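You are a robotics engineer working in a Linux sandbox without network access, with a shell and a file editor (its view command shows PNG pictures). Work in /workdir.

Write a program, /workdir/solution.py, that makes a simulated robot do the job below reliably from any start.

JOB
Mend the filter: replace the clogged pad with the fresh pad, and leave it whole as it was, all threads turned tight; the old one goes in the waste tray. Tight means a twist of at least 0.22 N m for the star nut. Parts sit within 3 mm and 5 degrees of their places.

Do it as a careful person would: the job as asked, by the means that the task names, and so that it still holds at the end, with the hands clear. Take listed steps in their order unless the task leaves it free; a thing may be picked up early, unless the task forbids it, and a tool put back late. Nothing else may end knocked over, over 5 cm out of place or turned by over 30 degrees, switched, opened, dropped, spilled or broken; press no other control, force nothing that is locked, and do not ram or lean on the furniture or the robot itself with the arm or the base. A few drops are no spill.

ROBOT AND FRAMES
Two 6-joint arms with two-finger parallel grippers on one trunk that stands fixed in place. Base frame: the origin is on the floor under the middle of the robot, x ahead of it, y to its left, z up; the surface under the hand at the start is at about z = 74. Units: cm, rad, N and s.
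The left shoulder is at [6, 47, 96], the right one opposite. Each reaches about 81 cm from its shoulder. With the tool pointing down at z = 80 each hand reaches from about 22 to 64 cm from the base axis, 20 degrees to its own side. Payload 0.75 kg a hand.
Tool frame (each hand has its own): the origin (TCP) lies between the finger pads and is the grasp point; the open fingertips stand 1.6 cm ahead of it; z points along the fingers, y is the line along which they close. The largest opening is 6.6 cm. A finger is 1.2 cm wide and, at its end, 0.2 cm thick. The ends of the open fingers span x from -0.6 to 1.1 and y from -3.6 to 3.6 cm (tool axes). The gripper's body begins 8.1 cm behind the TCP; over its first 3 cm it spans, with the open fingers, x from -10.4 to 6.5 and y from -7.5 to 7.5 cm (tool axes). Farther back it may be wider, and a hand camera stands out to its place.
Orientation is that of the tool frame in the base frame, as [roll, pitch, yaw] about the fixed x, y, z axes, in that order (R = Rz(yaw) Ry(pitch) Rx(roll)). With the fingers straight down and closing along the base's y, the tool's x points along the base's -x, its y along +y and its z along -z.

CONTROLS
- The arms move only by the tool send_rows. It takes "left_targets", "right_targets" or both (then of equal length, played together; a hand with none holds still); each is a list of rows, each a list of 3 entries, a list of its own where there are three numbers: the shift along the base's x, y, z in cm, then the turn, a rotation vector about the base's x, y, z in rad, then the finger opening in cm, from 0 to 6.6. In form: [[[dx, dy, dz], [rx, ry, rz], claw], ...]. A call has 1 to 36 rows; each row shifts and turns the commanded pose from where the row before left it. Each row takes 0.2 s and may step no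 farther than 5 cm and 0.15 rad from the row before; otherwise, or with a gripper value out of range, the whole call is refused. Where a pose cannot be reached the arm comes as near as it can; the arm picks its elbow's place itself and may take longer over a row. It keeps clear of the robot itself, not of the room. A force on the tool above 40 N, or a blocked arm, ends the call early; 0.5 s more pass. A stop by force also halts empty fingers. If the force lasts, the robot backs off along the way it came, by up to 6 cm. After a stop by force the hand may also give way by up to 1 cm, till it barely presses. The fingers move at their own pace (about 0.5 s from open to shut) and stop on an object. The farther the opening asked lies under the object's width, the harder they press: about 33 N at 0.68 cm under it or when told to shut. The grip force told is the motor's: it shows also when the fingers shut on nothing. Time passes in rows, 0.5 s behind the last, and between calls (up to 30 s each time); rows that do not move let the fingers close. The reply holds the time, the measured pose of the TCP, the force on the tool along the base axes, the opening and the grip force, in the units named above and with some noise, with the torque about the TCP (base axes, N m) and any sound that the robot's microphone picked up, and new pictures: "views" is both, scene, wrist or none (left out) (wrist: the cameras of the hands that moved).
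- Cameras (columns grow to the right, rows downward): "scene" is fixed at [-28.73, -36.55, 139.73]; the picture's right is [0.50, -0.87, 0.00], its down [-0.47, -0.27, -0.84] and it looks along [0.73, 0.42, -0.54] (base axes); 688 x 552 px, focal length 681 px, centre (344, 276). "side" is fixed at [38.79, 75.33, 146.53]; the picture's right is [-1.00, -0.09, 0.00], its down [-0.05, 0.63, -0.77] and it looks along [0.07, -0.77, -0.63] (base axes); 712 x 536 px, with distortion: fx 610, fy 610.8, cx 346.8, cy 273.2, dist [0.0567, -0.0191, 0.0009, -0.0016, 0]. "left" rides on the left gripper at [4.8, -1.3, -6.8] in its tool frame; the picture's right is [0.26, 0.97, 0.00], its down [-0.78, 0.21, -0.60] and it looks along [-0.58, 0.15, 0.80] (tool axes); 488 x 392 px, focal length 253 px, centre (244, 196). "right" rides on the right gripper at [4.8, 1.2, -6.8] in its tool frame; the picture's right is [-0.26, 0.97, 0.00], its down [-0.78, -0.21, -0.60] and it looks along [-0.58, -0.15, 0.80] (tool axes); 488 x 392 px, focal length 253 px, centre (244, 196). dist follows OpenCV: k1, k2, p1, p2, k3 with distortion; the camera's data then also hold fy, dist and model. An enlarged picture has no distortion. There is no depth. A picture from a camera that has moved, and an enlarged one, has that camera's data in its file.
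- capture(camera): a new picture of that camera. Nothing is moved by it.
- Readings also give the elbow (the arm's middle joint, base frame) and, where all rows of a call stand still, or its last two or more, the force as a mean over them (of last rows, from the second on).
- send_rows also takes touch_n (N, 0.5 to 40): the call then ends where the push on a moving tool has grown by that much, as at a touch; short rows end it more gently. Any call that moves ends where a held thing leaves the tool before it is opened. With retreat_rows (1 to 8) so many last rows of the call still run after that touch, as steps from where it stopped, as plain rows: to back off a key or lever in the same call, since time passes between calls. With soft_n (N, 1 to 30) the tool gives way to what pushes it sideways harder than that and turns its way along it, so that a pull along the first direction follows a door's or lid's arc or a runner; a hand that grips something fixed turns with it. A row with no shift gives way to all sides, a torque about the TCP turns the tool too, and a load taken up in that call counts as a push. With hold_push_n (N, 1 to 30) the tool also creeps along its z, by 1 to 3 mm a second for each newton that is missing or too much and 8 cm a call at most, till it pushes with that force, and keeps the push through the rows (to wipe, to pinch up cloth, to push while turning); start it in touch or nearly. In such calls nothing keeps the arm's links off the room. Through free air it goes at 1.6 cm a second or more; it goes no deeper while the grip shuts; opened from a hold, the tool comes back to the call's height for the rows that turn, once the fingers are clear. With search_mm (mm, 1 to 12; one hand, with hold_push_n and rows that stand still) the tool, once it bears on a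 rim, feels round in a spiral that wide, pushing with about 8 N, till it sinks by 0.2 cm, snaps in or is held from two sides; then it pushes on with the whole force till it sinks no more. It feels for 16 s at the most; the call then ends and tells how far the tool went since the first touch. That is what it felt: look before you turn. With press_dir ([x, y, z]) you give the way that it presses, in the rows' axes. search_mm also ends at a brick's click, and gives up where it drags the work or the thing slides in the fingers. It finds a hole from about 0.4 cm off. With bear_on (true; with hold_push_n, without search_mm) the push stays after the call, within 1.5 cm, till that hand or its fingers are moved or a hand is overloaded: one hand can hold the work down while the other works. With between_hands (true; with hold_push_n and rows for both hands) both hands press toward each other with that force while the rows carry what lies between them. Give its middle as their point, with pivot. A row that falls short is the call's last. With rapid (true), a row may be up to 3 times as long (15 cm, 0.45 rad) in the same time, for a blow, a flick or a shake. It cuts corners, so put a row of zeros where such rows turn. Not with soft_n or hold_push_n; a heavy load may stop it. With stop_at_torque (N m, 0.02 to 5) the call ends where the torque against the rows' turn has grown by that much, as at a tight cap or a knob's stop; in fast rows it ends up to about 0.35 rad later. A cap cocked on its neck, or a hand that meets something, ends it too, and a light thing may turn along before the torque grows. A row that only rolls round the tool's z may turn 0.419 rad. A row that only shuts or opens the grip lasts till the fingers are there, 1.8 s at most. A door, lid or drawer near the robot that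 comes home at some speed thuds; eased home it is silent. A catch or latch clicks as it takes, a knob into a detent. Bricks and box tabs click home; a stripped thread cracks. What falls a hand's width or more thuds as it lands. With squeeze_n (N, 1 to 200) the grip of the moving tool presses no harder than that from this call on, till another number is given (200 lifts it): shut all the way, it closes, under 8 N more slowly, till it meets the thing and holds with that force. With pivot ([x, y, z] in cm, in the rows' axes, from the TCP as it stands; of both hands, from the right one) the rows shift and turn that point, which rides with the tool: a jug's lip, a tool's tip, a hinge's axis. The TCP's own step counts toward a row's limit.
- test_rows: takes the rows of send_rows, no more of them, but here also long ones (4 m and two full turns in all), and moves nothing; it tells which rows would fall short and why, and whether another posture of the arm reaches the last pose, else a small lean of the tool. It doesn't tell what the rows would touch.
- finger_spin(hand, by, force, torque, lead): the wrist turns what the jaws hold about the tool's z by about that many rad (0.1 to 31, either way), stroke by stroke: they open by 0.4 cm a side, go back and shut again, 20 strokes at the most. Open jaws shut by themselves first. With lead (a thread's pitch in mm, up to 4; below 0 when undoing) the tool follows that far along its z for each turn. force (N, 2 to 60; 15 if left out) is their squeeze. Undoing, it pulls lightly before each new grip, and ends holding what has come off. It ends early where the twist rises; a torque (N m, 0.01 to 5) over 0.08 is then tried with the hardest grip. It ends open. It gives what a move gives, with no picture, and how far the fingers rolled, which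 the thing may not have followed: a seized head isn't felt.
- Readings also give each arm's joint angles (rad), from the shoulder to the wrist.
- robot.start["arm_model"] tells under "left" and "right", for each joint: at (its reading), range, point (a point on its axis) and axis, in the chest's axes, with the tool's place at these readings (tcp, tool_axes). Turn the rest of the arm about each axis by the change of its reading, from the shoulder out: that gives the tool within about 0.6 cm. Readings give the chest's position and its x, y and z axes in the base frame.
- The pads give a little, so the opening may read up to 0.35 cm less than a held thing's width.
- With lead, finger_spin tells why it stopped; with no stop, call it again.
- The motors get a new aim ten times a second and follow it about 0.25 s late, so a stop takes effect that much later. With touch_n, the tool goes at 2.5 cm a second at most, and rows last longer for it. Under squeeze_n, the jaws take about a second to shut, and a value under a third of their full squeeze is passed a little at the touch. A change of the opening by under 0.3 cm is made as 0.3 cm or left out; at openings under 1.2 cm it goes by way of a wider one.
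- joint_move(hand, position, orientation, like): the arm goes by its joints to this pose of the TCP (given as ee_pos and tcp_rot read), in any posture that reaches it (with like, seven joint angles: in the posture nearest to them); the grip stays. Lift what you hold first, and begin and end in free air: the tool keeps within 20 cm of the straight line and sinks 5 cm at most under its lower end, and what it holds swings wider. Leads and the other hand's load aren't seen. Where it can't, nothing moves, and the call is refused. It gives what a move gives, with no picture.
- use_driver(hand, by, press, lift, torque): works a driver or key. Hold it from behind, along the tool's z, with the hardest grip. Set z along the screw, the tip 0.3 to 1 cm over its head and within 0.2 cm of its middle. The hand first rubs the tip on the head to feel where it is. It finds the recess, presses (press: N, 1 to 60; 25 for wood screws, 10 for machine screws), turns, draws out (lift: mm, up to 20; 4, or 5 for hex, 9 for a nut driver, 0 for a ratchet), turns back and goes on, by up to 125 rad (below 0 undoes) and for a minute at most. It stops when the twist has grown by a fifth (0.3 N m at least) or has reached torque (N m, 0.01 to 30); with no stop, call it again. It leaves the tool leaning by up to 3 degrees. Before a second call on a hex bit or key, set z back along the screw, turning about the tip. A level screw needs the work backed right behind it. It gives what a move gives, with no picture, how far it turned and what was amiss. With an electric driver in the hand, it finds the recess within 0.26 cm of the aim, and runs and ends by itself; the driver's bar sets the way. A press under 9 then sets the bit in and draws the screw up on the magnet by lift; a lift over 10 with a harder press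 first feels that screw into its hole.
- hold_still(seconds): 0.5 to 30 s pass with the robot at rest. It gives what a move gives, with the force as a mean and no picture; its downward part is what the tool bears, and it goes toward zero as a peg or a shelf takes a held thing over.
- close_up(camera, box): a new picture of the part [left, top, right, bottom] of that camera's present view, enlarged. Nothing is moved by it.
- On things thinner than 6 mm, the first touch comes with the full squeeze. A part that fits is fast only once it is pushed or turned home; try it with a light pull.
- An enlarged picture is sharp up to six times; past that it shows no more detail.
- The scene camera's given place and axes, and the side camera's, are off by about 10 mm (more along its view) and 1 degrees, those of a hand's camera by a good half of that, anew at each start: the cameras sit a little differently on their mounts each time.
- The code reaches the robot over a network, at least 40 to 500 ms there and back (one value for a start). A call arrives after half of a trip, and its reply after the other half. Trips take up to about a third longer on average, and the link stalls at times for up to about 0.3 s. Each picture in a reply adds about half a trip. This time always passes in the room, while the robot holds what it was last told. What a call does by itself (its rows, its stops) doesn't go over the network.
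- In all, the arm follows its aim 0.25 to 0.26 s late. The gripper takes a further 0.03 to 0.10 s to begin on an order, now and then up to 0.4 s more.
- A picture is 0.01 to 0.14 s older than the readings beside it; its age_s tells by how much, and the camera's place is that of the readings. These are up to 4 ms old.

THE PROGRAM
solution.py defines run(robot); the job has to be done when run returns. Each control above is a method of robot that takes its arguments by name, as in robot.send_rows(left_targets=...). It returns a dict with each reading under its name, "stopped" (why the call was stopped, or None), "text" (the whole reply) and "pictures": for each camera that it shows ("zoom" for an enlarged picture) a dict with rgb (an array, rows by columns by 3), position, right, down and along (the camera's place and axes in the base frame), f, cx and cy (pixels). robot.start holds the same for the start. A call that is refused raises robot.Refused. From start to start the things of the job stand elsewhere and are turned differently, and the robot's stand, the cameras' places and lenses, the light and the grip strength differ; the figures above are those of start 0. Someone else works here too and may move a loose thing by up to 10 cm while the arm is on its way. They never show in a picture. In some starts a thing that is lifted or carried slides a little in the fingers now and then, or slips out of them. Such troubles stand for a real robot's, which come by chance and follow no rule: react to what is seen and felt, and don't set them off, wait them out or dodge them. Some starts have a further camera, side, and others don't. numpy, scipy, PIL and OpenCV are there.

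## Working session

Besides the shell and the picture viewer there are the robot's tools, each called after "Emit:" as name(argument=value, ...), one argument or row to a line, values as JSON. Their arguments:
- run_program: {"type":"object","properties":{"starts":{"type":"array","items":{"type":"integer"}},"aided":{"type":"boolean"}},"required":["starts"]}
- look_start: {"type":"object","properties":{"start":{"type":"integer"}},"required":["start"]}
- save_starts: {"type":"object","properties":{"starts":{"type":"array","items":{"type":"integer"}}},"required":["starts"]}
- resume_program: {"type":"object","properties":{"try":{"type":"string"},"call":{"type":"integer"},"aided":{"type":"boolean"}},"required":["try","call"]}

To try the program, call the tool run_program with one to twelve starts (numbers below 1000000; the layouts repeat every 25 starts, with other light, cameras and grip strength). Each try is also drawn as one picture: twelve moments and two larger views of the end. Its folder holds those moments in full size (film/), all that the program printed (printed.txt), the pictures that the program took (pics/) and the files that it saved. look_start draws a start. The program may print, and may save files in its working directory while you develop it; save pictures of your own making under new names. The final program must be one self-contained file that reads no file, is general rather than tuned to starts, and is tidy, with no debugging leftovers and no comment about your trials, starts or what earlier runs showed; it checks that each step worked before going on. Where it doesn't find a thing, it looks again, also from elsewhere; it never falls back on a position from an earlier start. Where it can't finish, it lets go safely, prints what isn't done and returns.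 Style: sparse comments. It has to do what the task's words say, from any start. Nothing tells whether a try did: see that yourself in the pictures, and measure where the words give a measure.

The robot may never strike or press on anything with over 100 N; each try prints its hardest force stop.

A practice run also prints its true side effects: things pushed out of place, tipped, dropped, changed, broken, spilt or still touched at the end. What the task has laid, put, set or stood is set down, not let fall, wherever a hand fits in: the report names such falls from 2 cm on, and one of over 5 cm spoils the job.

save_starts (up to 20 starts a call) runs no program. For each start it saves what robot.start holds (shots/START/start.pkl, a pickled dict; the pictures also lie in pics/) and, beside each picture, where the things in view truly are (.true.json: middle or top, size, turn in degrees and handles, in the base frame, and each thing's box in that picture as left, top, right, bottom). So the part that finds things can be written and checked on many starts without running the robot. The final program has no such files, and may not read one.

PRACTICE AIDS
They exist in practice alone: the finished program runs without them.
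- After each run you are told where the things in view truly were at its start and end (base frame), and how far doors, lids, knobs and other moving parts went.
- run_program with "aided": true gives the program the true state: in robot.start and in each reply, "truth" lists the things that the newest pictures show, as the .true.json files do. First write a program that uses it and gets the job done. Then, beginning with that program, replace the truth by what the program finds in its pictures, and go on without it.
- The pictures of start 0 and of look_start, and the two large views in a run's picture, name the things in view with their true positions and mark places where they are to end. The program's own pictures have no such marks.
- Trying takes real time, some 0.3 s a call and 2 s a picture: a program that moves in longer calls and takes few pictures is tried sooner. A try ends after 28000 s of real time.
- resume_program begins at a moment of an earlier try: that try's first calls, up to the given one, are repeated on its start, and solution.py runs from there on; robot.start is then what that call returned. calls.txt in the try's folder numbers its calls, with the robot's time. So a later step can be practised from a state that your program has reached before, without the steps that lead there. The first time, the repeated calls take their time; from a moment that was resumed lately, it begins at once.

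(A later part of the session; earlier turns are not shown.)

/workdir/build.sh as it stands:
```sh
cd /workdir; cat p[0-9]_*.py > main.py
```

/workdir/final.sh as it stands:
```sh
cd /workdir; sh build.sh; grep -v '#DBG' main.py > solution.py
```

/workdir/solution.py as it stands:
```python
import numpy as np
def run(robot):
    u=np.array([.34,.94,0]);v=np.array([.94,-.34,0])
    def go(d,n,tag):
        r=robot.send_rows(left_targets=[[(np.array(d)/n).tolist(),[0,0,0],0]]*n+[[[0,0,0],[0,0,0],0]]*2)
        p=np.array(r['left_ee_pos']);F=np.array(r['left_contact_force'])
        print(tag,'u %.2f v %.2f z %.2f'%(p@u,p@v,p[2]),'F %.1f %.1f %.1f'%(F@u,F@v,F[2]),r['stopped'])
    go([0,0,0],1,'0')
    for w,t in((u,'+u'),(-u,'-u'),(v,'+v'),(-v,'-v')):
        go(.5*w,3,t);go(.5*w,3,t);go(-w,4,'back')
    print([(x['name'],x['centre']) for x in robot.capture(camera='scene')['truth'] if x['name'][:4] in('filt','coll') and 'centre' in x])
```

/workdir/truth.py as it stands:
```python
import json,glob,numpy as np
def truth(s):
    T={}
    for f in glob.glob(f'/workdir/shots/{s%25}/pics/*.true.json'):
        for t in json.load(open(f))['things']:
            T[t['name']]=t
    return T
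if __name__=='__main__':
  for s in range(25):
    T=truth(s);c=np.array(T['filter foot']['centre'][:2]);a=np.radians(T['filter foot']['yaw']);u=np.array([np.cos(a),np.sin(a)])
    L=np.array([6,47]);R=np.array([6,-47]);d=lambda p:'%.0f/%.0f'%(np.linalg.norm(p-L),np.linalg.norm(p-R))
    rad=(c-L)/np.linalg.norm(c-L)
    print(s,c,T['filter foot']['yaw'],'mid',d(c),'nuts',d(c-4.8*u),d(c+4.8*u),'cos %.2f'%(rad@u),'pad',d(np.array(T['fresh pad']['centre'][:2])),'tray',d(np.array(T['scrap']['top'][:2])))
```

```bash
cd /workdir && timeout 560 python3 mock.py; sh final.sh; awk 'length>120' solution.py; wc solution.py
```

```text
0 t882 c392 p128 T105 9s slide0.0 n[50. 18. 74.] n[46. 26. 74.] l:hea>32,28 l:coa>48,36 l:fee>32,38 l:col>48,46 l:clo>32,-2 r:clo>w r:fre>32,-2
1 t886 c383 p125 T33 7s slide0.0 n[34. 20. 74.] n[48. 32. 74.] l:hea>36,30 l:coa>48,42 l:fee>32,40 l:col>48,52 l:clo>30,2 r:clo>w
2 t917 c401 p129 T108 10s slide1.5 n[46. 28. 74.] n[54. 26. 74.] l:hea>30,18 l:coa>34,32 l:fee>50,38 l:col>34,42 l:clo>34,0 r:clo>w r:fre>32,0
3 t860 c381 p124 T121 9s slide0.0 n[54. 30. 74.] n[32. 16. 74.] l:hea>42,36 l:coa>46,46 l:fee>28,28 l:col>32,48 l:clo>32,2 r:clo>w
4 t890 c392 p128 T71 10s slide0.0 n[38. 24. 74.] n[50. 20. 74.] l:hea>50,30 l:coa>34,34 l:fee>50,40 l:col>52,8 l:clo>40,-12!15 r:clo>w r:fre>28,-12
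5 t884 c392 p128 T32 9s slide0.0 n[50. 28. 74.] n[54. 20. 74.] l:hea>34,36 l:coa>50,38 l:fee>34,46 l:col>50,48 l:clo>32,0 r:clo>w r:fre>32,0
6 t921 c394 p128 T36 9s slide0.0 n[36. 18. 74.] n[40. 26. 74.] l:hea>50,36 l:coa>34,36 l:fee>50,46 l:col>34,46 l:clo>34,0 r:clo>w r:fre>34,0 l:sta>f!3
7 t889 c382 p124 T83 9s slide0.0 n[42. 30. 74.] n[54. 22. 74.] l:hea>32,34 l:coa>52,34 l:fee>42,42 l:col>32,50 l:clo>40,-4 r:clo>w l:fre>f!6 WARN 3 limit left [ 1.1  1.2  0.5  0.1  1.5 -2.4]
8 t909 c389 p125 T3 7s slide1.6 n[42. 26. 74.] n[52. 32. 74.] l:hea>32,18 l:coa>40,36 l:fee>50,46 l:col>34,46 l:clo>30,2 r:clo>w
9 t931 c394 p128 T44 10s slide0.0 n[32. 22. 74.] n[50. 16. 74.] l:hea>44,26 l:coa>38,36 l:fee>52,38 l:col>36,46 l:clo>36,-14 r:clo>w r:fre>36,-14!13
10 t932 c402 p129 T132 10s slide4.0 n[34. 18. 74.] n[44. 22. 74.] l:hea>32,28 l:coa>52,24 l:fee>44,38 l:col>42,48 l:clo>28,2 r:clo>w r:fre>28,2
11 t916 c393 p128 T33 8s slide0.0 n[32. 18. 74.] n[46. 28. 74.] l:hea>32,28 l:coa>46,38 l:fee>32,40 l:col>46,48 l:clo>30,2 r:clo>w r:fre>30,2
12 t860 c382 p125 T93 9s slide0.0 n[54. 28. 74.] n[46. 36. 74.] l:hea>32,36 l:coa>44,46 l:fee>44,56 l:col>28,16 l:clo>32,0 r:clo>w
13 t948 c402 p129 T202 12s slide4.0 n[34. 16. 74.] n[44. 24. 74.] l:hea>32,26 l:coa>52,26 l:fee>40,36 l:col>44,46 l:clo>28,8 r:clo>w!4 r:fre>28,2
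14 t835 c371 p115 T8 6s slide3.2 n[ 48. -12.  74.] n[ 36. -20.  74.] r:hea>36,-30 r:coa>36,-40 r:fee>36,-50 r:col>50,-48 r:clo>w r:fre>f!3
15 t925 c393 p128 T92 10s slide0.0 n[36. 18. 74.] n[48. 30. 74.] l:hea>36,28 l:coa>48,40 l:fee>32,38 l:col>48,50 l:clo>32,0 r:clo>w r:fre>32,0
16 t875 c382 p124 T89 9s slide0.0 n[46. 16. 74.] n[40. 26. 74.] l:hea>46,44 l:coa>32,18 l:fee>32,34 l:col>50,54 l:clo>28,-12 r:clo>w
17 t927 c400 p129 T174 11s slide3.2 n[34. 18. 74.] n[44. 26. 74.] l:hea>32,28 l:coa>52,26 l:fee>40,38 l:col>44,48 l:clo>28,2 r:clo>w r:fre>28,2
18 t881 c392 p128 T37 9s slide0.0 n[52. 32. 74.] n[44. 36. 74.] l:hea>32,32 l:coa>48,46 l:fee>30,18 l:col>32,46 l:clo>34,0 r:clo>w r:fre>34,0
19 t894 c384 p125 T12 8s slide0.0 n[52. 34. 74.] n[38. 18. 74.] l:hea>38,28 l:coa>40,38 l:fee>50,48 l:col>34,48 l:clo>42,0 r:clo>w
20 t890 c394 p128 T199 11s slide0.0 n[46. 24. 74.] n[38. 26. 74.] l:hea>48,34 l:coa>32,34 l:fee>42,44 l:col>28,26 l:clo>32,0 r:clo>w r:fre>32,0
21 t895 c382 p124 T46 8s slide0.0 n[46. 26. 74.] n[34. 24. 74.] l:hea>36,34 l:coa>52,36 l:fee>40,44 l:col>46,54 l:clo>42,-6 r:clo>w
22 t881 c392 p128 T73 9s slide0.0 n[54. 28. 74.] n[42. 32. 74.] l:hea>32,30 l:coa>50,40 l:fee>34,44 l:col>30,14 l:clo>34,0 r:clo>w r:fre>34,0
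23 t860 c383 p125 T163 10s slide0.0 n[50. 40. 74.] n[42. 14. 74.] l:hea>38,44 l:coa>28,26 l:fee>46,54 l:col>30,54 l:clo>28,2 r:clo>w
24 t899 c392 p128 T120 12s slide0.0 n[50. 16. 74.] n[38. 24. 74.] l:hea>50,26 l:coa>34,34 l:fee>50,36 l:col>34,44 l:clo>36,-14!3 r:clo>w r:fre>28,-12!12
 1617  9139 75400 solution.py
```

Emit:
run_program(
  starts=[76,77,79,81,82,84,85,88,89,91,92,99],
)

```text
start 76: the program ran to its end; ended at 1151 s after 775 calls; force stops 0; side effects: none; picture: runs/027_start76/film.png
truly, at the start (base frame, cm): filter foot middle [47.8, 15.2, 79.7], turned -138.0 degrees; fresh pad middle [47.3, -3.9, 74.4], turned -5.0 degrees; collector plate middle [47.8, 15.2, 79.1], turned -138.0 degrees; feed plate middle [47.8, 15.2, 80.5], turned -138.0 degrees; coarse pad middle [47.8, 15.2, 81.6], turned -138.0 degrees; head plate middle [47.8, 15.2, 83.9], turned -138.0 degrees; star nut middle [51.4, 18.4, 84.6], turned -138.0 degrees; star nut middle [44.2, 12.0, 84.6], turned -138.0 degrees; clogged pad middle [47.8, 15.2, 77.9], turned -138.0 degrees; scrap top [36.4, -15.8, 74.4], turned -1.0 degrees; waste tray middle [36.4, -15.8, 75.4], turned -1.0 degrees
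truly, at the end (base frame, cm): filter foot middle [47.8, 15.2, 79.7], turned -138.0 degrees; fresh pad middle [47.8, 15.1, 77.9], turned 41.0 degrees; collector plate middle [47.7, 15.1, 79.1], turned -139.0 degrees; feed plate middle [47.9, 15.0, 80.5], turned -138.0 degrees; coarse pad middle [47.8, 15.1, 81.6], turned -138.0 degrees; head plate middle [47.8, 15.1, 83.9], turned -138.0 degrees; star nut middle [51.4, 18.3, 84.6], turned -37.0 degrees; star nut middle [44.2, 12.0, 84.6], turned -77.0 degrees; clogged pad middle [36.9, -16.1, 74.8], turned -1.0 degrees; scrap top [36.4, -15.8, 74.4], turned -1.0 degrees; waste tray middle [36.4, -15.8, 75.4], turned -1.0 degrees
Trying again: the feed plate is not where it should be.
The filter has the fresh pad and tight nuts; the clogged pad lies in the waste tray.

start 77: the program ran to its end; ended at 1336 s after 838 calls; force stops 0; side effects: none; picture: runs/027_start77/film.png
truly, at the start (base frame, cm): filter foot middle [46.4, 10.3, 79.7], turned -78.0 degrees; fresh pad middle [21.8, -4.8, 74.4], turned 153.0 degrees; collector plate middle [46.4, 10.3, 79.1], turned -78.0 degrees; feed plate middle [46.4, 10.3, 80.5], turned -78.0 degrees; coarse pad middle [46.4, 10.3, 81.6], turned -78.0 degrees; head plate middle [46.4, 10.3, 83.9], turned -78.0 degrees; star nut middle [45.4, 15.0, 84.6], turned -78.0 degrees; star nut middle [47.5, 5.7, 84.6], turned -78.0 degrees; clogged pad middle [46.4, 10.3, 77.9], turned -78.0 degrees; scrap top [47.1, -17.2, 74.4], turned 92.0 degrees; waste tray middle [47.1, -17.2, 75.4], turned 92.0 degrees
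truly, at the end (base frame, cm): filter foot middle [45.3, 11.2, 79.7], turned -77.0 degrees; fresh pad middle [45.3, 11.1, 77.9], turned -77.0 degrees; collector plate middle [45.2, 11.2, 79.1], turned -77.0 degrees; feed plate middle [45.3, 11.1, 80.5], turned -77.0 degrees; coarse pad middle [45.2, 11.2, 81.6], turned -77.0 degrees; head plate middle [45.2, 11.2, 83.9], turned -77.0 degrees; star nut middle [44.3, 15.9, 84.6], turned -2.0 degrees; star nut middle [46.4, 6.5, 84.6], turned 63.0 degrees; clogged pad middle [47.5, -17.3, 74.8], turned 93.0 degrees; scrap top [47.1, -17.2, 74.4], turned 92.0 degrees; waste tray middle [47.1, -17.2, 75.4], turned 92.0 degrees
The filter has the fresh pad and tight nuts; the clogged pad lies in the waste tray.

start 79: the program ran to its end; ended at 1472 s after 1040 calls; force stops 0; side effects: none; picture: runs/027_start79/film.png
truly, at the start (base frame, cm): filter foot middle [38.3, 6.8, 79.7], turned -97.0 degrees; fresh pad middle [30.0, -21.7, 74.4], turned -72.0 degrees; collector plate middle [38.3, 6.8, 79.1], turned -97.0 degrees; feed plate middle [38.3, 6.8, 80.5], turned -97.0 degrees; coarse pad middle [38.3, 6.8, 81.6], turned -97.0 degrees; head plate middle [38.3, 6.8, 83.9], turned -97.0 degrees; star nut middle [38.9, 11.6, 84.6], turned -97.0 degrees; star nut middle [37.7, 2.1, 84.6], turned -97.0 degrees; clogged pad middle [38.3, 6.8, 77.9], turned -97.0 degrees; scrap top [52.0, -20.0, 74.4], turned -90.0 degrees; waste tray middle [52.0, -20.0, 75.4], turned -90.0 degrees
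truly, at the end (base frame, cm): filter foot middle [38.1, 6.9, 79.7], turned -98.0 degrees; fresh pad middle [38.1, 6.8, 77.9], turned -98.0 degrees; collector plate middle [38.1, 6.9, 79.1], turned -98.0 degrees; feed plate middle [38.0, 6.8, 80.5], turned -98.0 degrees; coarse pad middle [38.0, 6.8, 81.6], turned -98.0 degrees; head plate middle [38.1, 6.8, 83.9], turned -98.0 degrees; star nut middle [38.8, 11.6, 84.6], turned 26.0 degrees; star nut middle [37.5, 2.1, 84.6], turned -162.0 degrees; clogged pad middle [52.1, -20.1, 74.8], turned 90.0 degrees; scrap top [52.0, -20.0, 74.4], turned -90.0 degrees; waste tray middle [52.0, -20.0, 75.4], turned -90.0 degrees
Trying again: the clogged pad slipped out of the fingers.
Trying again: the clogged pad slipped out of the fingers.
Trying again: the clogged pad slipped out of the fingers.
Trying again: the coarse pad is not where it should be.
The filter has the fresh pad and tight nuts; the clogged pad lies in the waste tray.

start 81: the program ran to its end; ended at 1652 s after 1027 calls; force stops 0; side effects: none; picture: runs/027_start81/film.png
truly, at the start (base frame, cm): filter foot middle [49.6, 16.3, 79.7], turned -110.0 degrees; fresh pad middle [33.2, -18.0, 74.4], turned 10.0 degrees; collector plate middle [49.6, 16.3, 79.1], turned -110.0 degrees; feed plate middle [49.6, 16.3, 80.5], turned -110.0 degrees; coarse pad middle [49.6, 16.3, 81.6], turned -110.0 degrees; head plate middle [49.6, 16.3, 83.9], turned -110.0 degrees; star nut middle [51.2, 20.8, 84.6], turned -110.0 degrees; star nut middle [48.0, 11.8, 84.6], turned -110.0 degrees; clogged pad middle [49.6, 16.3, 77.9], turned -110.0 degrees; scrap top [57.0, -20.0, 74.4], turned -90.0 degrees; waste tray middle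 [57.0, -20.0, 75.4], turned -90.0 degrees
truly, at the end (base frame, cm): filter foot middle [49.6, 16.3, 79.7], turned -110.0 degrees; fresh pad middle [49.6, 16.4, 77.9], turned 70.0 degrees; collector plate middle [49.6, 16.5, 79.1], turned -109.0 degrees; feed plate middle [49.7, 16.3, 80.5], turned -110.0 degrees; coarse pad middle [49.6, 16.4, 81.6], turned -110.0 degrees; head plate middle [49.6, 16.4, 83.9], turned -110.0 degrees; star nut middle [51.2, 20.9, 84.6], turned 134.0 degrees; star nut middle [48.0, 11.8, 84.6], turned 85.0 degrees; clogged pad middle [57.1, -19.8, 74.8], turned -90.0 degrees; scrap top [57.0, -20.0, 74.4], turned -90.0 degrees
Trying again: the collector plate does not go on.
Trying again: the head plate catches on the step of a stud.
The filter has the fresh pad and tight nuts; the clogged pad lies in the waste tray.

start 82: the program ran to its end; ended at 1526 s after 909 calls; force stops 0; side effects: none; picture: runs/027_start82/film.png
truly, at the start (base frame, cm): filter foot middle [39.4, 13.2, 79.7], turned -111.0 degrees; fresh pad middle [26.7, -8.1, 74.4], turned 156.0 degrees; collector plate middle [39.4, 13.2, 79.1], turned -111.0 degrees; feed plate middle [39.4, 13.2, 80.5], turned -111.0 degrees; coarse pad middle [39.4, 13.2, 81.6], turned -111.0 degrees; head plate middle [39.4, 13.2, 83.9], turned -111.0 degrees; star nut middle [41.1, 17.7, 84.6], turned -111.0 degrees; star nut middle [37.6, 8.7, 84.6], turned -111.0 degrees; clogged pad middle [39.4, 13.2, 77.9], turned -111.0 degrees; scrap top [52.0, -20.0, 74.4], turned -90.0 degrees; waste tray middle [52.0, -20.0, 75.4], turned -90.0 degrees; filter leaflet middle [70.7, 20.1, 87.3], turned -100.0 degrees
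truly, at the end (base frame, cm): filter foot middle [39.1, 13.4, 79.7], turned -109.0 degrees; fresh pad middle [39.0, 13.3, 77.9], turned 71.0 degrees; collector plate middle [39.2, 13.3, 79.1], turned -109.0 degrees; feed plate middle [39.1, 13.3, 80.5], turned -109.0 degrees; coarse pad middle [39.2, 13.3, 81.6], turned -109.0 degrees; head plate middle [39.1, 13.3, 83.9], turned -109.0 degrees; star nut middle [40.7, 17.9, 84.6], turned -8.0 degrees; star nut middle [37.6, 8.9, 84.6], turned -2.0 degrees; clogged pad middle [51.9, -20.0, 74.8], turned 90.0 degrees; scrap top [52.2, -20.0, 74.4], turned -90.0 degrees; waste tray middle [52.2, -20.0, 75.4], turned -90.0 degrees
Trying again: the fresh pad catches on the step of a stud.
Trying again: the collector plate catches on the step of a stud.
Trying again: the star nut is not where it should be.
The filter has the fresh pad and tight nuts; the clogged pad lies in the waste tray.

start 84: the program ran to its end; ended at 1336 s after 872 calls; force stops 0; side effects: none; picture: runs/027_start84/film.png
truly, at the start (base frame, cm): filter foot middle [36.6, 5.8, 79.7], turned -148.0 degrees; fresh pad middle [23.3, -21.5, 74.4], turned -113.0 degrees; collector plate middle [36.6, 5.8, 79.1], turned -148.0 degrees; feed plate middle [36.6, 5.8, 80.5], turned -148.0 degrees; coarse pad middle [36.6, 5.8, 81.6], turned -148.0 degrees; head plate middle [36.6, 5.8, 83.9], turned -148.0 degrees; star nut middle [40.6, 8.3, 84.6], turned -148.0 degrees; star nut middle [32.5, 3.3, 84.6], turned -148.0 degrees; clogged pad middle [36.6, 5.8, 77.9], turned -148.0 degrees; scrap top [52.0, -20.0, 74.4], turned -90.0 degrees; waste tray middle [52.0, -20.0, 75.4], turned -90.0 degrees
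truly, at the end (base frame, cm): filter foot middle [36.5, 6.0, 79.7], turned -148.0 degrees; fresh pad middle [36.5, 5.9, 77.9], turned -148.0 degrees; collector plate middle [36.6, 5.9, 79.1], turned -148.0 degrees; feed plate middle [36.6, 5.9, 80.5], turned -148.0 degrees; coarse pad middle [36.5, 6.1, 81.6], turned -148.0 degrees; head plate middle [36.5, 6.0, 83.9], turned -148.0 degrees; star nut middle [40.6, 8.5, 84.6], turned -149.0 degrees; star nut middle [32.5, 3.4, 84.6], turned -89.0 degrees; clogged pad middle [52.0, -20.1, 74.8], turned 90.0 degrees; scrap top [52.0, -20.0, 74.4], turned -90.0 degrees; waste tray middle [52.0, -20.0, 75.4], turned -90.0 degrees
Trying again: the coarse pad slipped out of the fingers.
Trying again: the fresh pad is not where it should be.
Trying again: the head plate slipped out of the fingers.
The filter has the fresh pad and tight nuts; the clogged pad lies in the waste tray.

start 85: the program ran to its end; ended at 1536 s after 881 calls; force stops 0; side effects: none; picture: runs/027_start85/film.png
truly, at the start (base frame, cm): filter foot middle [45.2, 2.1, 79.7], turned -107.0 degrees; fresh pad middle [39.1, -22.6, 74.4], turned 155.0 degrees; collector plate middle [45.2, 2.1, 79.1], turned -107.0 degrees; feed plate middle [45.2, 2.1, 80.5], turned -107.0 degrees; coarse pad middle [45.2, 2.1, 81.6], turned -107.0 degrees; head plate middle [45.2, 2.1, 83.9], turned -107.0 degrees; star nut middle [46.6, 6.7, 84.6], turned -107.0 degrees; star nut middle [43.8, -2.5, 84.6], turned -107.0 degrees; clogged pad middle [45.2, 2.1, 77.9], turned -107.0 degrees; scrap top [57.0, -25.0, 74.4], turned -90.0 degrees; waste tray middle [57.0, -25.0, 75.4], turned -90.0 degrees
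truly, at the end (base frame, cm): filter foot middle [42.5, 4.9, 79.7], turned -106.0 degrees; fresh pad middle [42.5, 5.0, 77.9], turned -106.0 degrees; collector plate middle [42.4, 4.9, 79.1], turned -106.0 degrees; feed plate middle [42.4, 5.1, 80.5], turned -106.0 degrees; coarse pad middle [42.4, 5.0, 81.6], turned -106.0 degrees; head plate middle [42.4, 5.1, 83.9], turned -106.0 degrees; star nut middle [43.8, 9.6, 84.6], turned 2.0 degrees; star nut middle [41.2, 0.3, 84.6], turned 116.0 degrees; clogged pad middle [57.2, -25.1, 74.8], turned -90.0 degrees; scrap top [57.0, -25.0, 74.4], turned -90.0 degrees; waste tray middle [57.0, -25.0, 75.4], turned -90.0 degrees
The filter has the fresh pad and tight nuts; the clogged pad lies in the waste tray.

start 88: the program ran to its end; ended at 1560 s after 1070 calls; force stops 0; side effects: none; picture: runs/027_start88/film.png
truly, at the start (base frame, cm): filter foot middle [46.3, 3.4, 79.7], turned -111.0 degrees; fresh pad middle [28.4, -8.5, 74.4], turned 124.0 degrees; collector plate middle [46.3, 3.4, 79.1], turned -111.0 degrees; feed plate middle [46.3, 3.4, 80.5], turned -111.0 degrees; coarse pad middle [46.3, 3.4, 81.6], turned -111.0 degrees; head plate middle [46.3, 3.4, 83.9], turned -111.0 degrees; star nut middle [48.0, 7.8, 84.6], turned -111.0 degrees; star nut middle [44.6, -1.1, 84.6], turned -111.0 degrees; clogged pad middle [46.3, 3.4, 77.9], turned -111.0 degrees; scrap top [54.8, -17.2, 74.4], turned 10.0 degrees; waste tray middle [54.8, -17.2, 75.4], turned 10.0 degrees
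truly, at the end (base frame, cm): filter foot middle [43.9, 5.9, 79.7], turned -110.0 degrees; fresh pad middle [43.8, 5.8, 77.9], turned 70.0 degrees; collector plate middle [44.0, 5.8, 79.1], turned -110.0 degrees; feed plate middle [43.9, 5.8, 80.5], turned -111.0 degrees; coarse pad middle [43.9, 5.8, 81.6], turned -111.0 degrees; head plate middle [43.9, 5.8, 83.9], turned -110.0 degrees; star nut middle [45.6, 10.4, 84.6], turned -2.0 degrees; star nut middle [42.3, 1.4, 84.6], turned -105.0 degrees; clogged pad middle [54.8, -17.3, 74.8], turned -169.0 degrees; scrap top [54.8, -17.2, 74.4], turned 10.0 degrees
Trying again: the fresh pad catches on the step of a stud.
Trying again: the collector plate catches on the step of a stud.
Trying again: the collector plate is not where it should be.
Trying again: the head plate catches on the step of a stud.
The filter has the fresh pad and tight nuts; the clogged pad lies in the waste tray.

start 89: the program ran to its end; ended at 1154 s after 660 calls; force stops 0; side effects: none; picture: runs/027_start89/film.png
truly, at the start (base frame, cm): filter foot middle [37.6, -0.8, 79.7], turned -97.0 degrees; fresh pad middle [54.5, -9.3, 74.4], turned -101.0 degrees; collector plate middle [37.6, -0.8, 79.1], turned -97.0 degrees; feed plate middle [37.6, -0.8, 80.5], turned -97.0 degrees; coarse pad middle [37.6, -0.8, 81.6], turned -97.0 degrees; head plate middle [37.6, -0.8, 83.9], turned -97.0 degrees; star nut middle [38.1, 4.0, 84.6], turned -97.0 degrees; star nut middle [37.0, -5.5, 84.6], turned -97.0 degrees; clogged pad middle [37.6, -0.8, 77.9], turned -97.0 degrees; scrap top [52.0, -30.0, 74.4], turned -90.0 degrees; waste tray middle [52.0, -30.0, 75.4], turned -90.0 degrees
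truly, at the end (base frame, cm): filter foot middle [35.4, -3.8, 79.7], turned -97.0 degrees; fresh pad middle [35.4, -3.7, 77.9], turned -97.0 degrees; collector plate middle [35.4, -3.8, 79.1], turned -96.0 degrees; feed plate middle [35.3, -3.8, 80.5], turned -96.0 degrees; coarse pad middle [35.5, -3.7, 81.6], turned -96.0 degrees; head plate middle [35.4, -3.7, 83.9], turned -96.0 degrees; star nut middle [36.0, 1.0, 84.6], turned -147.0 degrees; star nut middle [34.9, -8.5, 84.6], turned 31.0 degrees; clogged pad middle [52.2, -30.0, 74.8], turned -90.0 degrees; scrap top [52.0, -30.0, 74.4], turned -90.0 degrees; waste tray middle [52.0, -30.0, 75.4], turned -90.0 degrees
The filter has the fresh pad and tight nuts; the clogged pad lies in the waste tray.

start 91: the program ran to its end; ended at 2210 s after 1394 calls; force stops 0; side effects: sf clogged was dropped, not set down; picture: runs/027_start91/film.png
truly, at the start (base frame, cm): filter foot middle [54.9, 25.8, 79.7], turned -56.0 degrees; fresh pad middle [36.4, -2.5, 74.4], turned -56.0 degrees; collector plate middle [54.9, 25.8, 79.1], turned -56.0 degrees; feed plate middle [54.9, 25.8, 80.5], turned -56.0 degrees; coarse pad middle [54.9, 25.8, 81.6], turned -56.0 degrees; head plate middle [54.9, 25.8, 83.9], turned -56.0 degrees; star nut middle [52.2, 29.8, 84.6], turned -56.0 degrees; star nut middle [57.6, 21.9, 84.6], turned -56.0 degrees; clogged pad middle [54.9, 25.8, 77.9], turned -56.0 degrees; scrap top [52.0, -2.8, 74.4], turned -98.0 degrees; waste tray middle [52.0, -2.8, 75.4], turned -98.0 degrees
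truly, at the end (base frame, cm): filter foot middle [54.4, 25.7, 79.7], turned -56.0 degrees; fresh pad middle [54.4, 25.7, 77.9], turned -57.0 degrees; collector plate middle [54.4, 25.6, 79.1], turned -56.0 degrees; feed plate middle [54.4, 25.7, 80.5], turned -56.0 degrees; coarse pad middle [54.4, 25.6, 81.6], turned -57.0 degrees; head plate middle [54.4, 25.7, 83.9], turned -56.0 degrees; star nut middle [51.8, 29.7, 84.6], turned 171.0 degrees; star nut middle [57.1, 21.7, 84.6], turned 127.0 degrees; clogged pad middle [52.2, -2.4, 74.8], turned -102.0 degrees; scrap top [52.2, -2.8, 74.4], turned -97.0 degrees
Trying again: the fingers did not close on the clogged pad.
Trying again: the fingers did not close on the clogged pad.
Trying again: the fingers did not close on the clogged pad.
Trying again: the fingers did not close on the clogged pad.
Trying again: the fingers did not close on the clogged pad.
Trying again: the clogged pad slipped out of the fingers.
Trying again: the fingers did not close on the clogged pad.
Trying again: the feed plate is not where it should be.
The filter has the fresh pad and tight nuts; the clogged pad lies in the waste tray.

start 92: the program ran to its end; ended at 1250 s after 784 calls; force stops 0; side effects: none; picture: runs/027_start92/film.png
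truly, at the start (base frame, cm): filter foot middle [46.4, 5.7, 79.7], turned -107.0 degrees; fresh pad middle [27.1, -20.1, 74.4], turned 137.0 degrees; collector plate middle [46.4, 5.7, 79.1], turned -107.0 degrees; feed plate middle [46.4, 5.7, 80.5], turned -107.0 degrees; coarse pad middle [46.4, 5.7, 81.6], turned -107.0 degrees; head plate middle [46.4, 5.7, 83.9], turned -107.0 degrees; star nut middle [47.8, 10.3, 84.6], turned -107.0 degrees; star nut middle [45.0, 1.1, 84.6], turned -107.0 degrees; clogged pad middle [46.4, 5.7, 77.9], turned -107.0 degrees; scrap top [52.0, -30.0, 74.4], turned -90.0 degrees; waste tray middle [52.0, -30.0, 75.4], turned -90.0 degrees
truly, at the end (base frame, cm): filter foot middle [44.9, 7.1, 79.7], turned -107.0 degrees; fresh pad middle [44.9, 7.2, 77.9], turned 73.0 degrees; collector plate middle [44.8, 7.1, 79.1], turned -107.0 degrees; feed plate middle [44.9, 7.2, 80.5], turned -107.0 degrees; coarse pad middle [45.0, 7.1, 81.6], turned -107.0 degrees; head plate middle [45.0, 7.0, 83.9], turned -107.0 degrees; star nut middle [46.3, 11.7, 84.6], turned 4.0 degrees; star nut middle [43.5, 2.5, 84.6], turned -102.0 degrees; clogged pad middle [52.1, -30.3, 74.8], turned -90.0 degrees; scrap top [52.0, -30.0, 74.4], turned -90.0 degrees; waste tray middle [52.0, -30.0, 75.4], turned -90.0 degrees
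Trying again: the collector plate is not where it should be.
The filter has the fresh pad and tight nuts; the clogged pad lies in the waste tray.

start 99: the program ran to its end; ended at 1812 s after 1221 calls; force stops 0; side effects: none; picture: runs/027_start99/film.png
truly, at the start (base frame, cm): filter foot middle [37.2, 6.5, 79.7], turned -96.0 degrees; fresh pad middle [25.0, -16.5, 74.4], turned -79.0 degrees; collector plate middle [37.2, 6.5, 79.1], turned -96.0 degrees; feed plate middle [37.2, 6.5, 80.5], turned -96.0 degrees; coarse pad middle [37.2, 6.5, 81.6], turned -96.0 degrees; head plate middle [37.2, 6.5, 83.9], turned -96.0 degrees; star nut middle [37.6, 11.3, 84.6], turned -96.0 degrees; star nut middle [36.7, 1.7, 84.6], turned -96.0 degrees; clogged pad middle [37.2, 6.5, 77.9], turned -96.0 degrees; scrap top [52.0, -20.0, 74.4], turned -90.0 degrees; waste tray middle [52.0, -20.0, 75.4], turned -90.0 degrees
truly, at the end (base frame, cm): filter foot middle [36.8, 6.8, 79.7], turned -94.0 degrees; fresh pad middle [36.8, 6.9, 77.9], turned -94.0 degrees; collector plate middle [36.8, 6.9, 79.1], turned -94.0 degrees; feed plate middle [36.7, 6.7, 80.5], turned -94.0 degrees; coarse pad middle [36.8, 6.9, 81.6], turned -94.0 degrees; head plate middle [36.8, 6.9, 83.9], turned -94.0 degrees; star nut middle [37.1, 11.6, 84.6], turned -120.0 degrees; star nut middle [36.5, 2.0, 84.6], turned -46.0 degrees; clogged pad middle [52.5, -19.7, 74.8], turned -90.0 degrees; scrap top [52.0, -20.0, 74.4], turned -90.0 degrees; waste tray middle [52.0, -20.0, 75.4], turned -90.0 degrees
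Trying again: the right arm was stopped.
Trying again: the left arm was stopped.
Trying again: the feed plate catches on the step of a stud.
Trying again: a star nut jammed above its seat.
The filter has the fresh pad and tight nuts; the clogged pad lies in the waste tray.
```

```bash
cd /workdir && cp solution.py /tmp/sol_v2.py; cat seq.py; ls runs/027_start91; head -30 runs/027_start91/calls.txt; cat runs/027_start91/printed.txt
```

```text
"""seq.py RUN : where recoveries were (picture numbers)"""
import sys,glob,os
d=sys.argv[1]
calls=[l.split() for l in open(f'runs/{d}/calls.txt') if l[0].isdigit()]
pics=sorted((int(os.path.basename(p).split('_')[0]),os.path.basename(p)[:-4]) for p in glob.glob(f'runs/{d}/pics/*.png'))
pics=[p for p in pics if p[0]>0];k=0;out=[]
for c in calls:
    if c[3] in('capture','close_up'):
        if k<len(pics):out.append((c[0],c[1],pics[k][1]))
        k+=1
    if c[3]=='joint_move':out.append((c[0],c[1],'JM'))
for i,o in enumerate(out):
    if o[2]=='JM' and i>3 and out[i+1 if i+1<len(out) else i][2]=='JM' and out[i-1][2]!='JM':
        print('recover at call',o[0],o[1],'before:',[x[2] for x in out[i-4:i]],'after:',[x[2] for x in out[i+2:i+9]])
calls.txt
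film
film.png
pics
printed.txt
solution.py
1 1.2 s joint_move
2 2.5 s joint_move
3 5.2 s send_rows
4 9.6 s send_rows
5 10.1 s capture
6 15.2 s send_rows
7 15.8 s capture
8 21.8 s send_rows
9 26.3 s send_rows
10 26.8 s capture
11 31.3 s send_rows
12 31.8 s capture
13 34.9 s send_rows
14 35.4 s capture
15 38.4 s send_rows
16 38.9 s capture
17 43.5 s send_rows
18 44.0 s capture
19 48.0 s send_rows
20 48.5 s capture
21 50.8 s send_rows
22 51.4 s capture
23 57.8 s send_rows
24 58.4 s capture
25 61.8 s send_rows
26 62.3 s capture
27 64.8 s send_rows
28 65.4 s capture
29 68.7 s send_rows
30 69.3 s capture
Trying again: the fingers did not close on the clogged pad.
Trying again: the fingers did not close on the clogged pad.
Trying again: the fingers did not close on the clogged pad.
Trying again: the fingers did not close on the clogged pad.
Trying again: the fingers did not close on the clogged pad.
Trying again: the clogged pad slipped out of the fingers.
Trying again: the fingers did not close on the clogged pad.
Trying again: the feed plate is not where it should be.
The filter has the fresh pad and tight nuts; the clogged pad lies in the waste tray.
```

View /workdir/runs/027_start91/film.png

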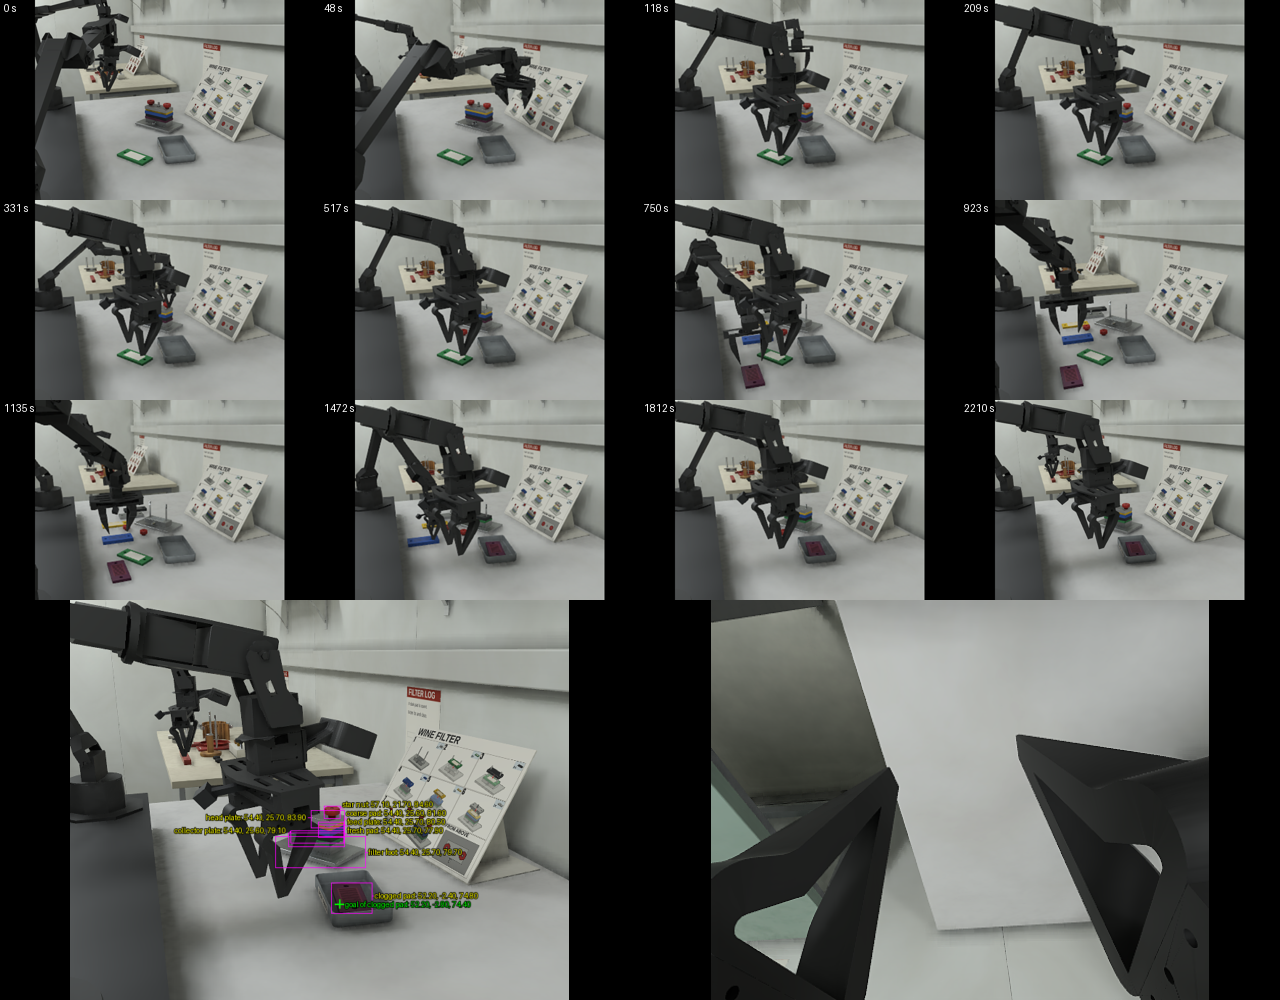

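```bash
cd /workdir && python3 seq.py 027_start91; cat mont.py; ls runs/027_start91/pics | tr '\n' ' ' | head -c 600
```

```text
recover at call 412 813.8 before: ['382_left', '425_right', '427_right', '454_right'] after: ['531_right', '558_right', 'JM', 'JM', '634_right', '662_right', 'JM']
recover at call 513 894.5 before: ['JM', 'JM', '531_right', '558_right'] after: ['634_right', '662_right', 'JM', 'JM', '754_right', 'JM', '761_right']
recover at call 617 986.9 before: ['JM', 'JM', '634_right', '662_right'] after: ['754_right', 'JM', '761_right', '798_right', '800_right', '826_right', 'JM']
recover at call 777 1129.4 before: ['761_right', '798_right', '800_right', '826_right'] after: ['870_right', '872_right', '898_right', 'JM', 'JM', '943_right', '945_right']
recover at call 849 1193.9 before: ['JM', '870_right', '872_right', '898_right'] after: ['943_right', '945_right', '971_right', '978_right', 'JM', 'JM', '988_left']
recover at call 925 1268.6 before: ['943_right', '945_right', '971_right', '978_right'] after: ['988_left', '990_left', '992_left', '995_right', '997_right', '999_right', 'JM']
recover at call 947 1332.8 before: ['992_left', '995_right', '997_right', '999_right'] after: ['1010_left', '1012_left', '1015_left', '1017_left', '1019_left', '1025_left', '1027_left']
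recover at call 1021 1476.7 before: ['1056_left', '1069_left', '1071_left', '1078_left'] after: ['1084_left', '1086_left', '1088_left', '1106_left', '1108_left', '1126_left', '1132_left']
recover at call 1393 2204.0 before: ['JM', '1435_left', '1437_left', '1442_left'] after: []
import cv2,glob,numpy as np,sys
def mont(ims,cols=3,h=392,out='/workdir/pics/a.png'):
    ims=[cv2.resize(i,None,fx=h/i.shape[0],fy=h/i.shape[0],interpolation=cv2.INTER_AREA if h<i.shape[0] else cv2.INTER_CUBIC) for i in ims]
    rows=[np.hstack(ims[i:i+cols]) for i in range(0,len(ims),cols)]
    w=max(r.shape[1] for r in rows)
    cv2.imwrite(out,np.vstack([np.pad(r,((0,0),(0,w-r.shape[1]),(0,0))) for r in rows]))
if __name__=='__main__':
    fs=sys.argv[3:];ims=[]
    for f in fs:
        i=cv2.imread(f);cv2.putText(i,f.split('/')[-1][:-4],(5,18),0,0.55,(255,0,255),1);ims.append(i)
    mont(ims,int(sys.argv[1]),int(sys.argv[2]))
000_left.json 000_left.png 000_right.json 000_right.png 000_scene.json 000_scene.png 000_side.json 000_side.png 006_scene.json 006_scene.png 009_left.json 009_left.png 013_right.json 013_right.png 016_right.json 016_right.png 018_right.json 018_right.png 021_right.json 021_right.png 024_right.json 024_right.png 026_right.json 026_right.png 029_right.json 029_right.png 032_right.json 032_right.png 034_right.json 034_right.png 037_right.json 037_right.png 039_right.json 039_right.png 043_left.json 043_left.png 048_right.json 048_right.png 052_left.json 052_left.png 055_left.json 055_left.png 057
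```

```bash
cd /workdir && P=runs/027_start91/pics; python3 mont.py 4 300 $P/{425,427,454,531,558,634,662,754,761,798,826,872,898,945,971,978}_right.png; sed -n 375,420p runs/027_start91/calls.txt | tr '\n' ';'
```

```text
375 769.2 s test_rows;376 769.9 s test_rows;377 776.2 s send_rows;378 780.8 s send_rows;379 781.3 s capture;380 785.2 s send_rows;381 785.7 s capture;382 786.9 s test_rows;383 787.5 s test_rows;384 788.0 s test_rows;385 788.6 s test_rows;386 789.1 s test_rows;387 789.7 s test_rows;388 790.2 s test_rows;389 790.8 s test_rows;390 791.3 s test_rows;391 791.8 s test_rows;392 792.3 s test_rows;393 792.9 s test_rows;394 793.5 s test_rows;395 794.1 s test_rows;396 794.6 s test_rows;397 795.2 s test_rows;398 795.8 s test_rows;399 796.4 s test_rows;400 796.9 s test_rows;401 797.5 s test_rows;402 798.1 s test_rows;403 798.7 s test_rows;404 799.3 s test_rows;405 799.9 s test_rows;406 804.2 s send_rows;407 804.8 s capture;408 806.7 s send_rows;409 808.8 s send_rows;410 810.6 s send_rows;411 812.4 s send_rows;412 813.8 s joint_move;413 815.6 s send_rows;414 818.6 s send_rows;415 819.9 s joint_move;416 820.5 s test_rows;417 821.2 s test_rows;418 821.7 s test_rows;419 822.2 s test_rows;420 822.9 s test_rows;
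```

View /workdir/pics/a.png

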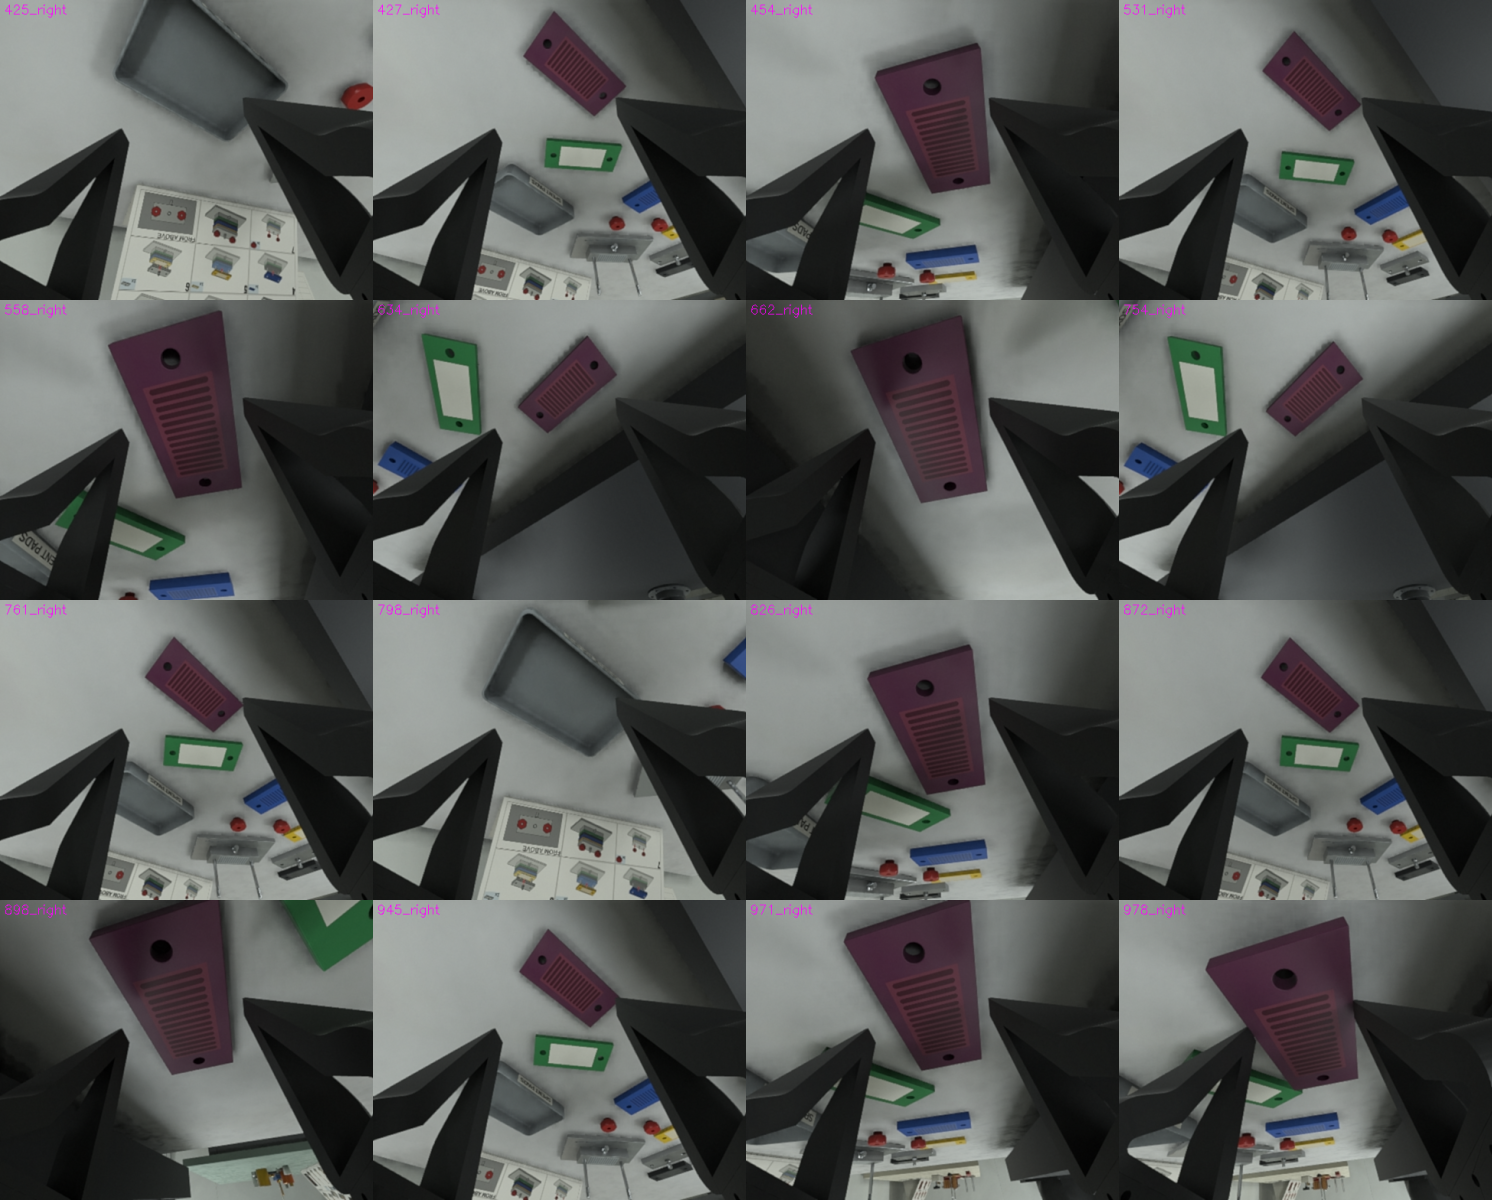

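```bash
cd /workdir && ls runs/027_start91/pics/*.png | head -30 | xargs -n1 basename | tr '\n' ' '; cat off.py; sed -n 1,45p runs/027_start91/calls.txt | tr '\n' ';'; cat runs/027_start91/pics/454_right.json
```

```text
000_left.png 000_right.png 000_scene.png 000_side.png 006_scene.png 009_left.png 013_right.png 016_right.png 018_right.png 021_right.png 024_right.png 026_right.png 029_right.png 032_right.png 034_right.png 037_right.png 039_right.png 043_left.png 048_right.png 052_left.png 055_left.png 057_left.png 058_zoom.png 061_left.png 064_left.png 066_left.png 069_left.png 071_left.png 074_scene.png 076_right.png """offline helper: calibrated views from a run's saved pictures"""
import main,json,pickle,glob
from main import *
from dev import draw
from mont import mont
def pic(path):
    j=json.load(open(path+'.json'));j['rgb']=cv2.imread(path+'.png')[...,::-1].copy();return j
class Fake:
    class Refused(Exception):pass
    def __init__(s,start):s.start=start;s.next=None
    def joint_move(s,**k):raise s.Refused()
    def capture(s,camera):return {'pictures':{camera:s.next}}
    def close_up(s,camera,box):return {'pictures':{'zoom':s.next}}
def view(job,run,name):
    arm=job.arms[name.endswith('right')];job.robot.next=pic(f'runs/{run}/pics/{name}');arm.gap=6.59
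    v=arm.look();return v
def calibrated(job,run,hand,part,T):
    arm=job.arms[hand=='right'];names=sorted(p.split('/')[-1][:-4] for p in glob.glob(f'runs/{run}/pics/*.png'))
    z=[i for i,n in enumerate(names) if n.endswith('zoom') and names[i-1].endswith(hand)][0];part.pose=T
    job.robot.next=pic(f'runs/{run}/pics/{names[z]}');arm.gap=6.59;arm.mark_fingers()
    for n in [names[z-1]]+names[z+1:z+6]:
        v=view(job,run,n);f=part.fit([v],part.pose,(2,2,3,1,1,.8),600)
        if f.quality>.45:arm.note(v,f);part.pose,m=arm.calibrate(part.pose)
    arm.calibrated=True;return m
1 1.2 s joint_move;2 2.5 s joint_move;3 5.2 s send_rows;4 9.6 s send_rows;5 10.1 s capture;6 15.2 s send_rows;7 15.8 s capture;8 21.8 s send_rows;9 26.3 s send_rows;10 26.8 s capture;11 31.3 s send_rows;12 31.8 s capture;13 34.9 s send_rows;14 35.4 s capture;15 38.4 s send_rows;16 38.9 s capture;17 43.5 s send_rows;18 44.0 s capture;19 48.0 s send_rows;20 48.5 s capture;21 50.8 s send_rows;22 51.4 s capture;23 57.8 s send_rows;24 58.4 s capture;25 61.8 s send_rows;26 62.3 s capture;27 64.8 s send_rows;28 65.4 s capture;29 68.7 s send_rows;30 69.3 s capture;31 75.2 s send_rows;32 79.6 s send_rows;33 80.1 s capture;34 86.3 s send_rows;35 92.5 s send_rows;36 93.1 s capture;37 100.0 s send_rows;38 104.0 s send_rows;39 104.5 s capture;40 108.1 s send_rows;41 108.6 s capture;42 111.9 s send_rows;43 112.4 s capture;44 113.4 s close_up;45 117.8 s send_rows;{"position": [25.96, -21.89, 84.26], "right": [-0.9768, 0.2143, -0.0012], "down": [0.148, 0.6782, 0.7199], "along": [0.1551, 0.703, -0.6941], "f": 252.8, "cx": 244.0, "cy": 196.0, "age_s": 0.04}
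```

```bash
cd /workdir && P=runs/027_start91/pics; ls $P/*.png | head -48 | tail -20| xargs -n1 basename | tr '\n' ' '; python3 mont.py 5 240 $(ls $P/*.png | head -44 | tail -40)
```

```text
074_scene.png 076_right.png 079_right.png 080_zoom.png 082_right.png 085_right.png 087_right.png 090_right.png 092_right.png 095_scene.png 097_left.png 100_left.png 1010_left.png 1012_left.png 1015_left.png 1017_left.png 1019_left.png 1025_left.png 1027_left.png 1029_left.png 
```

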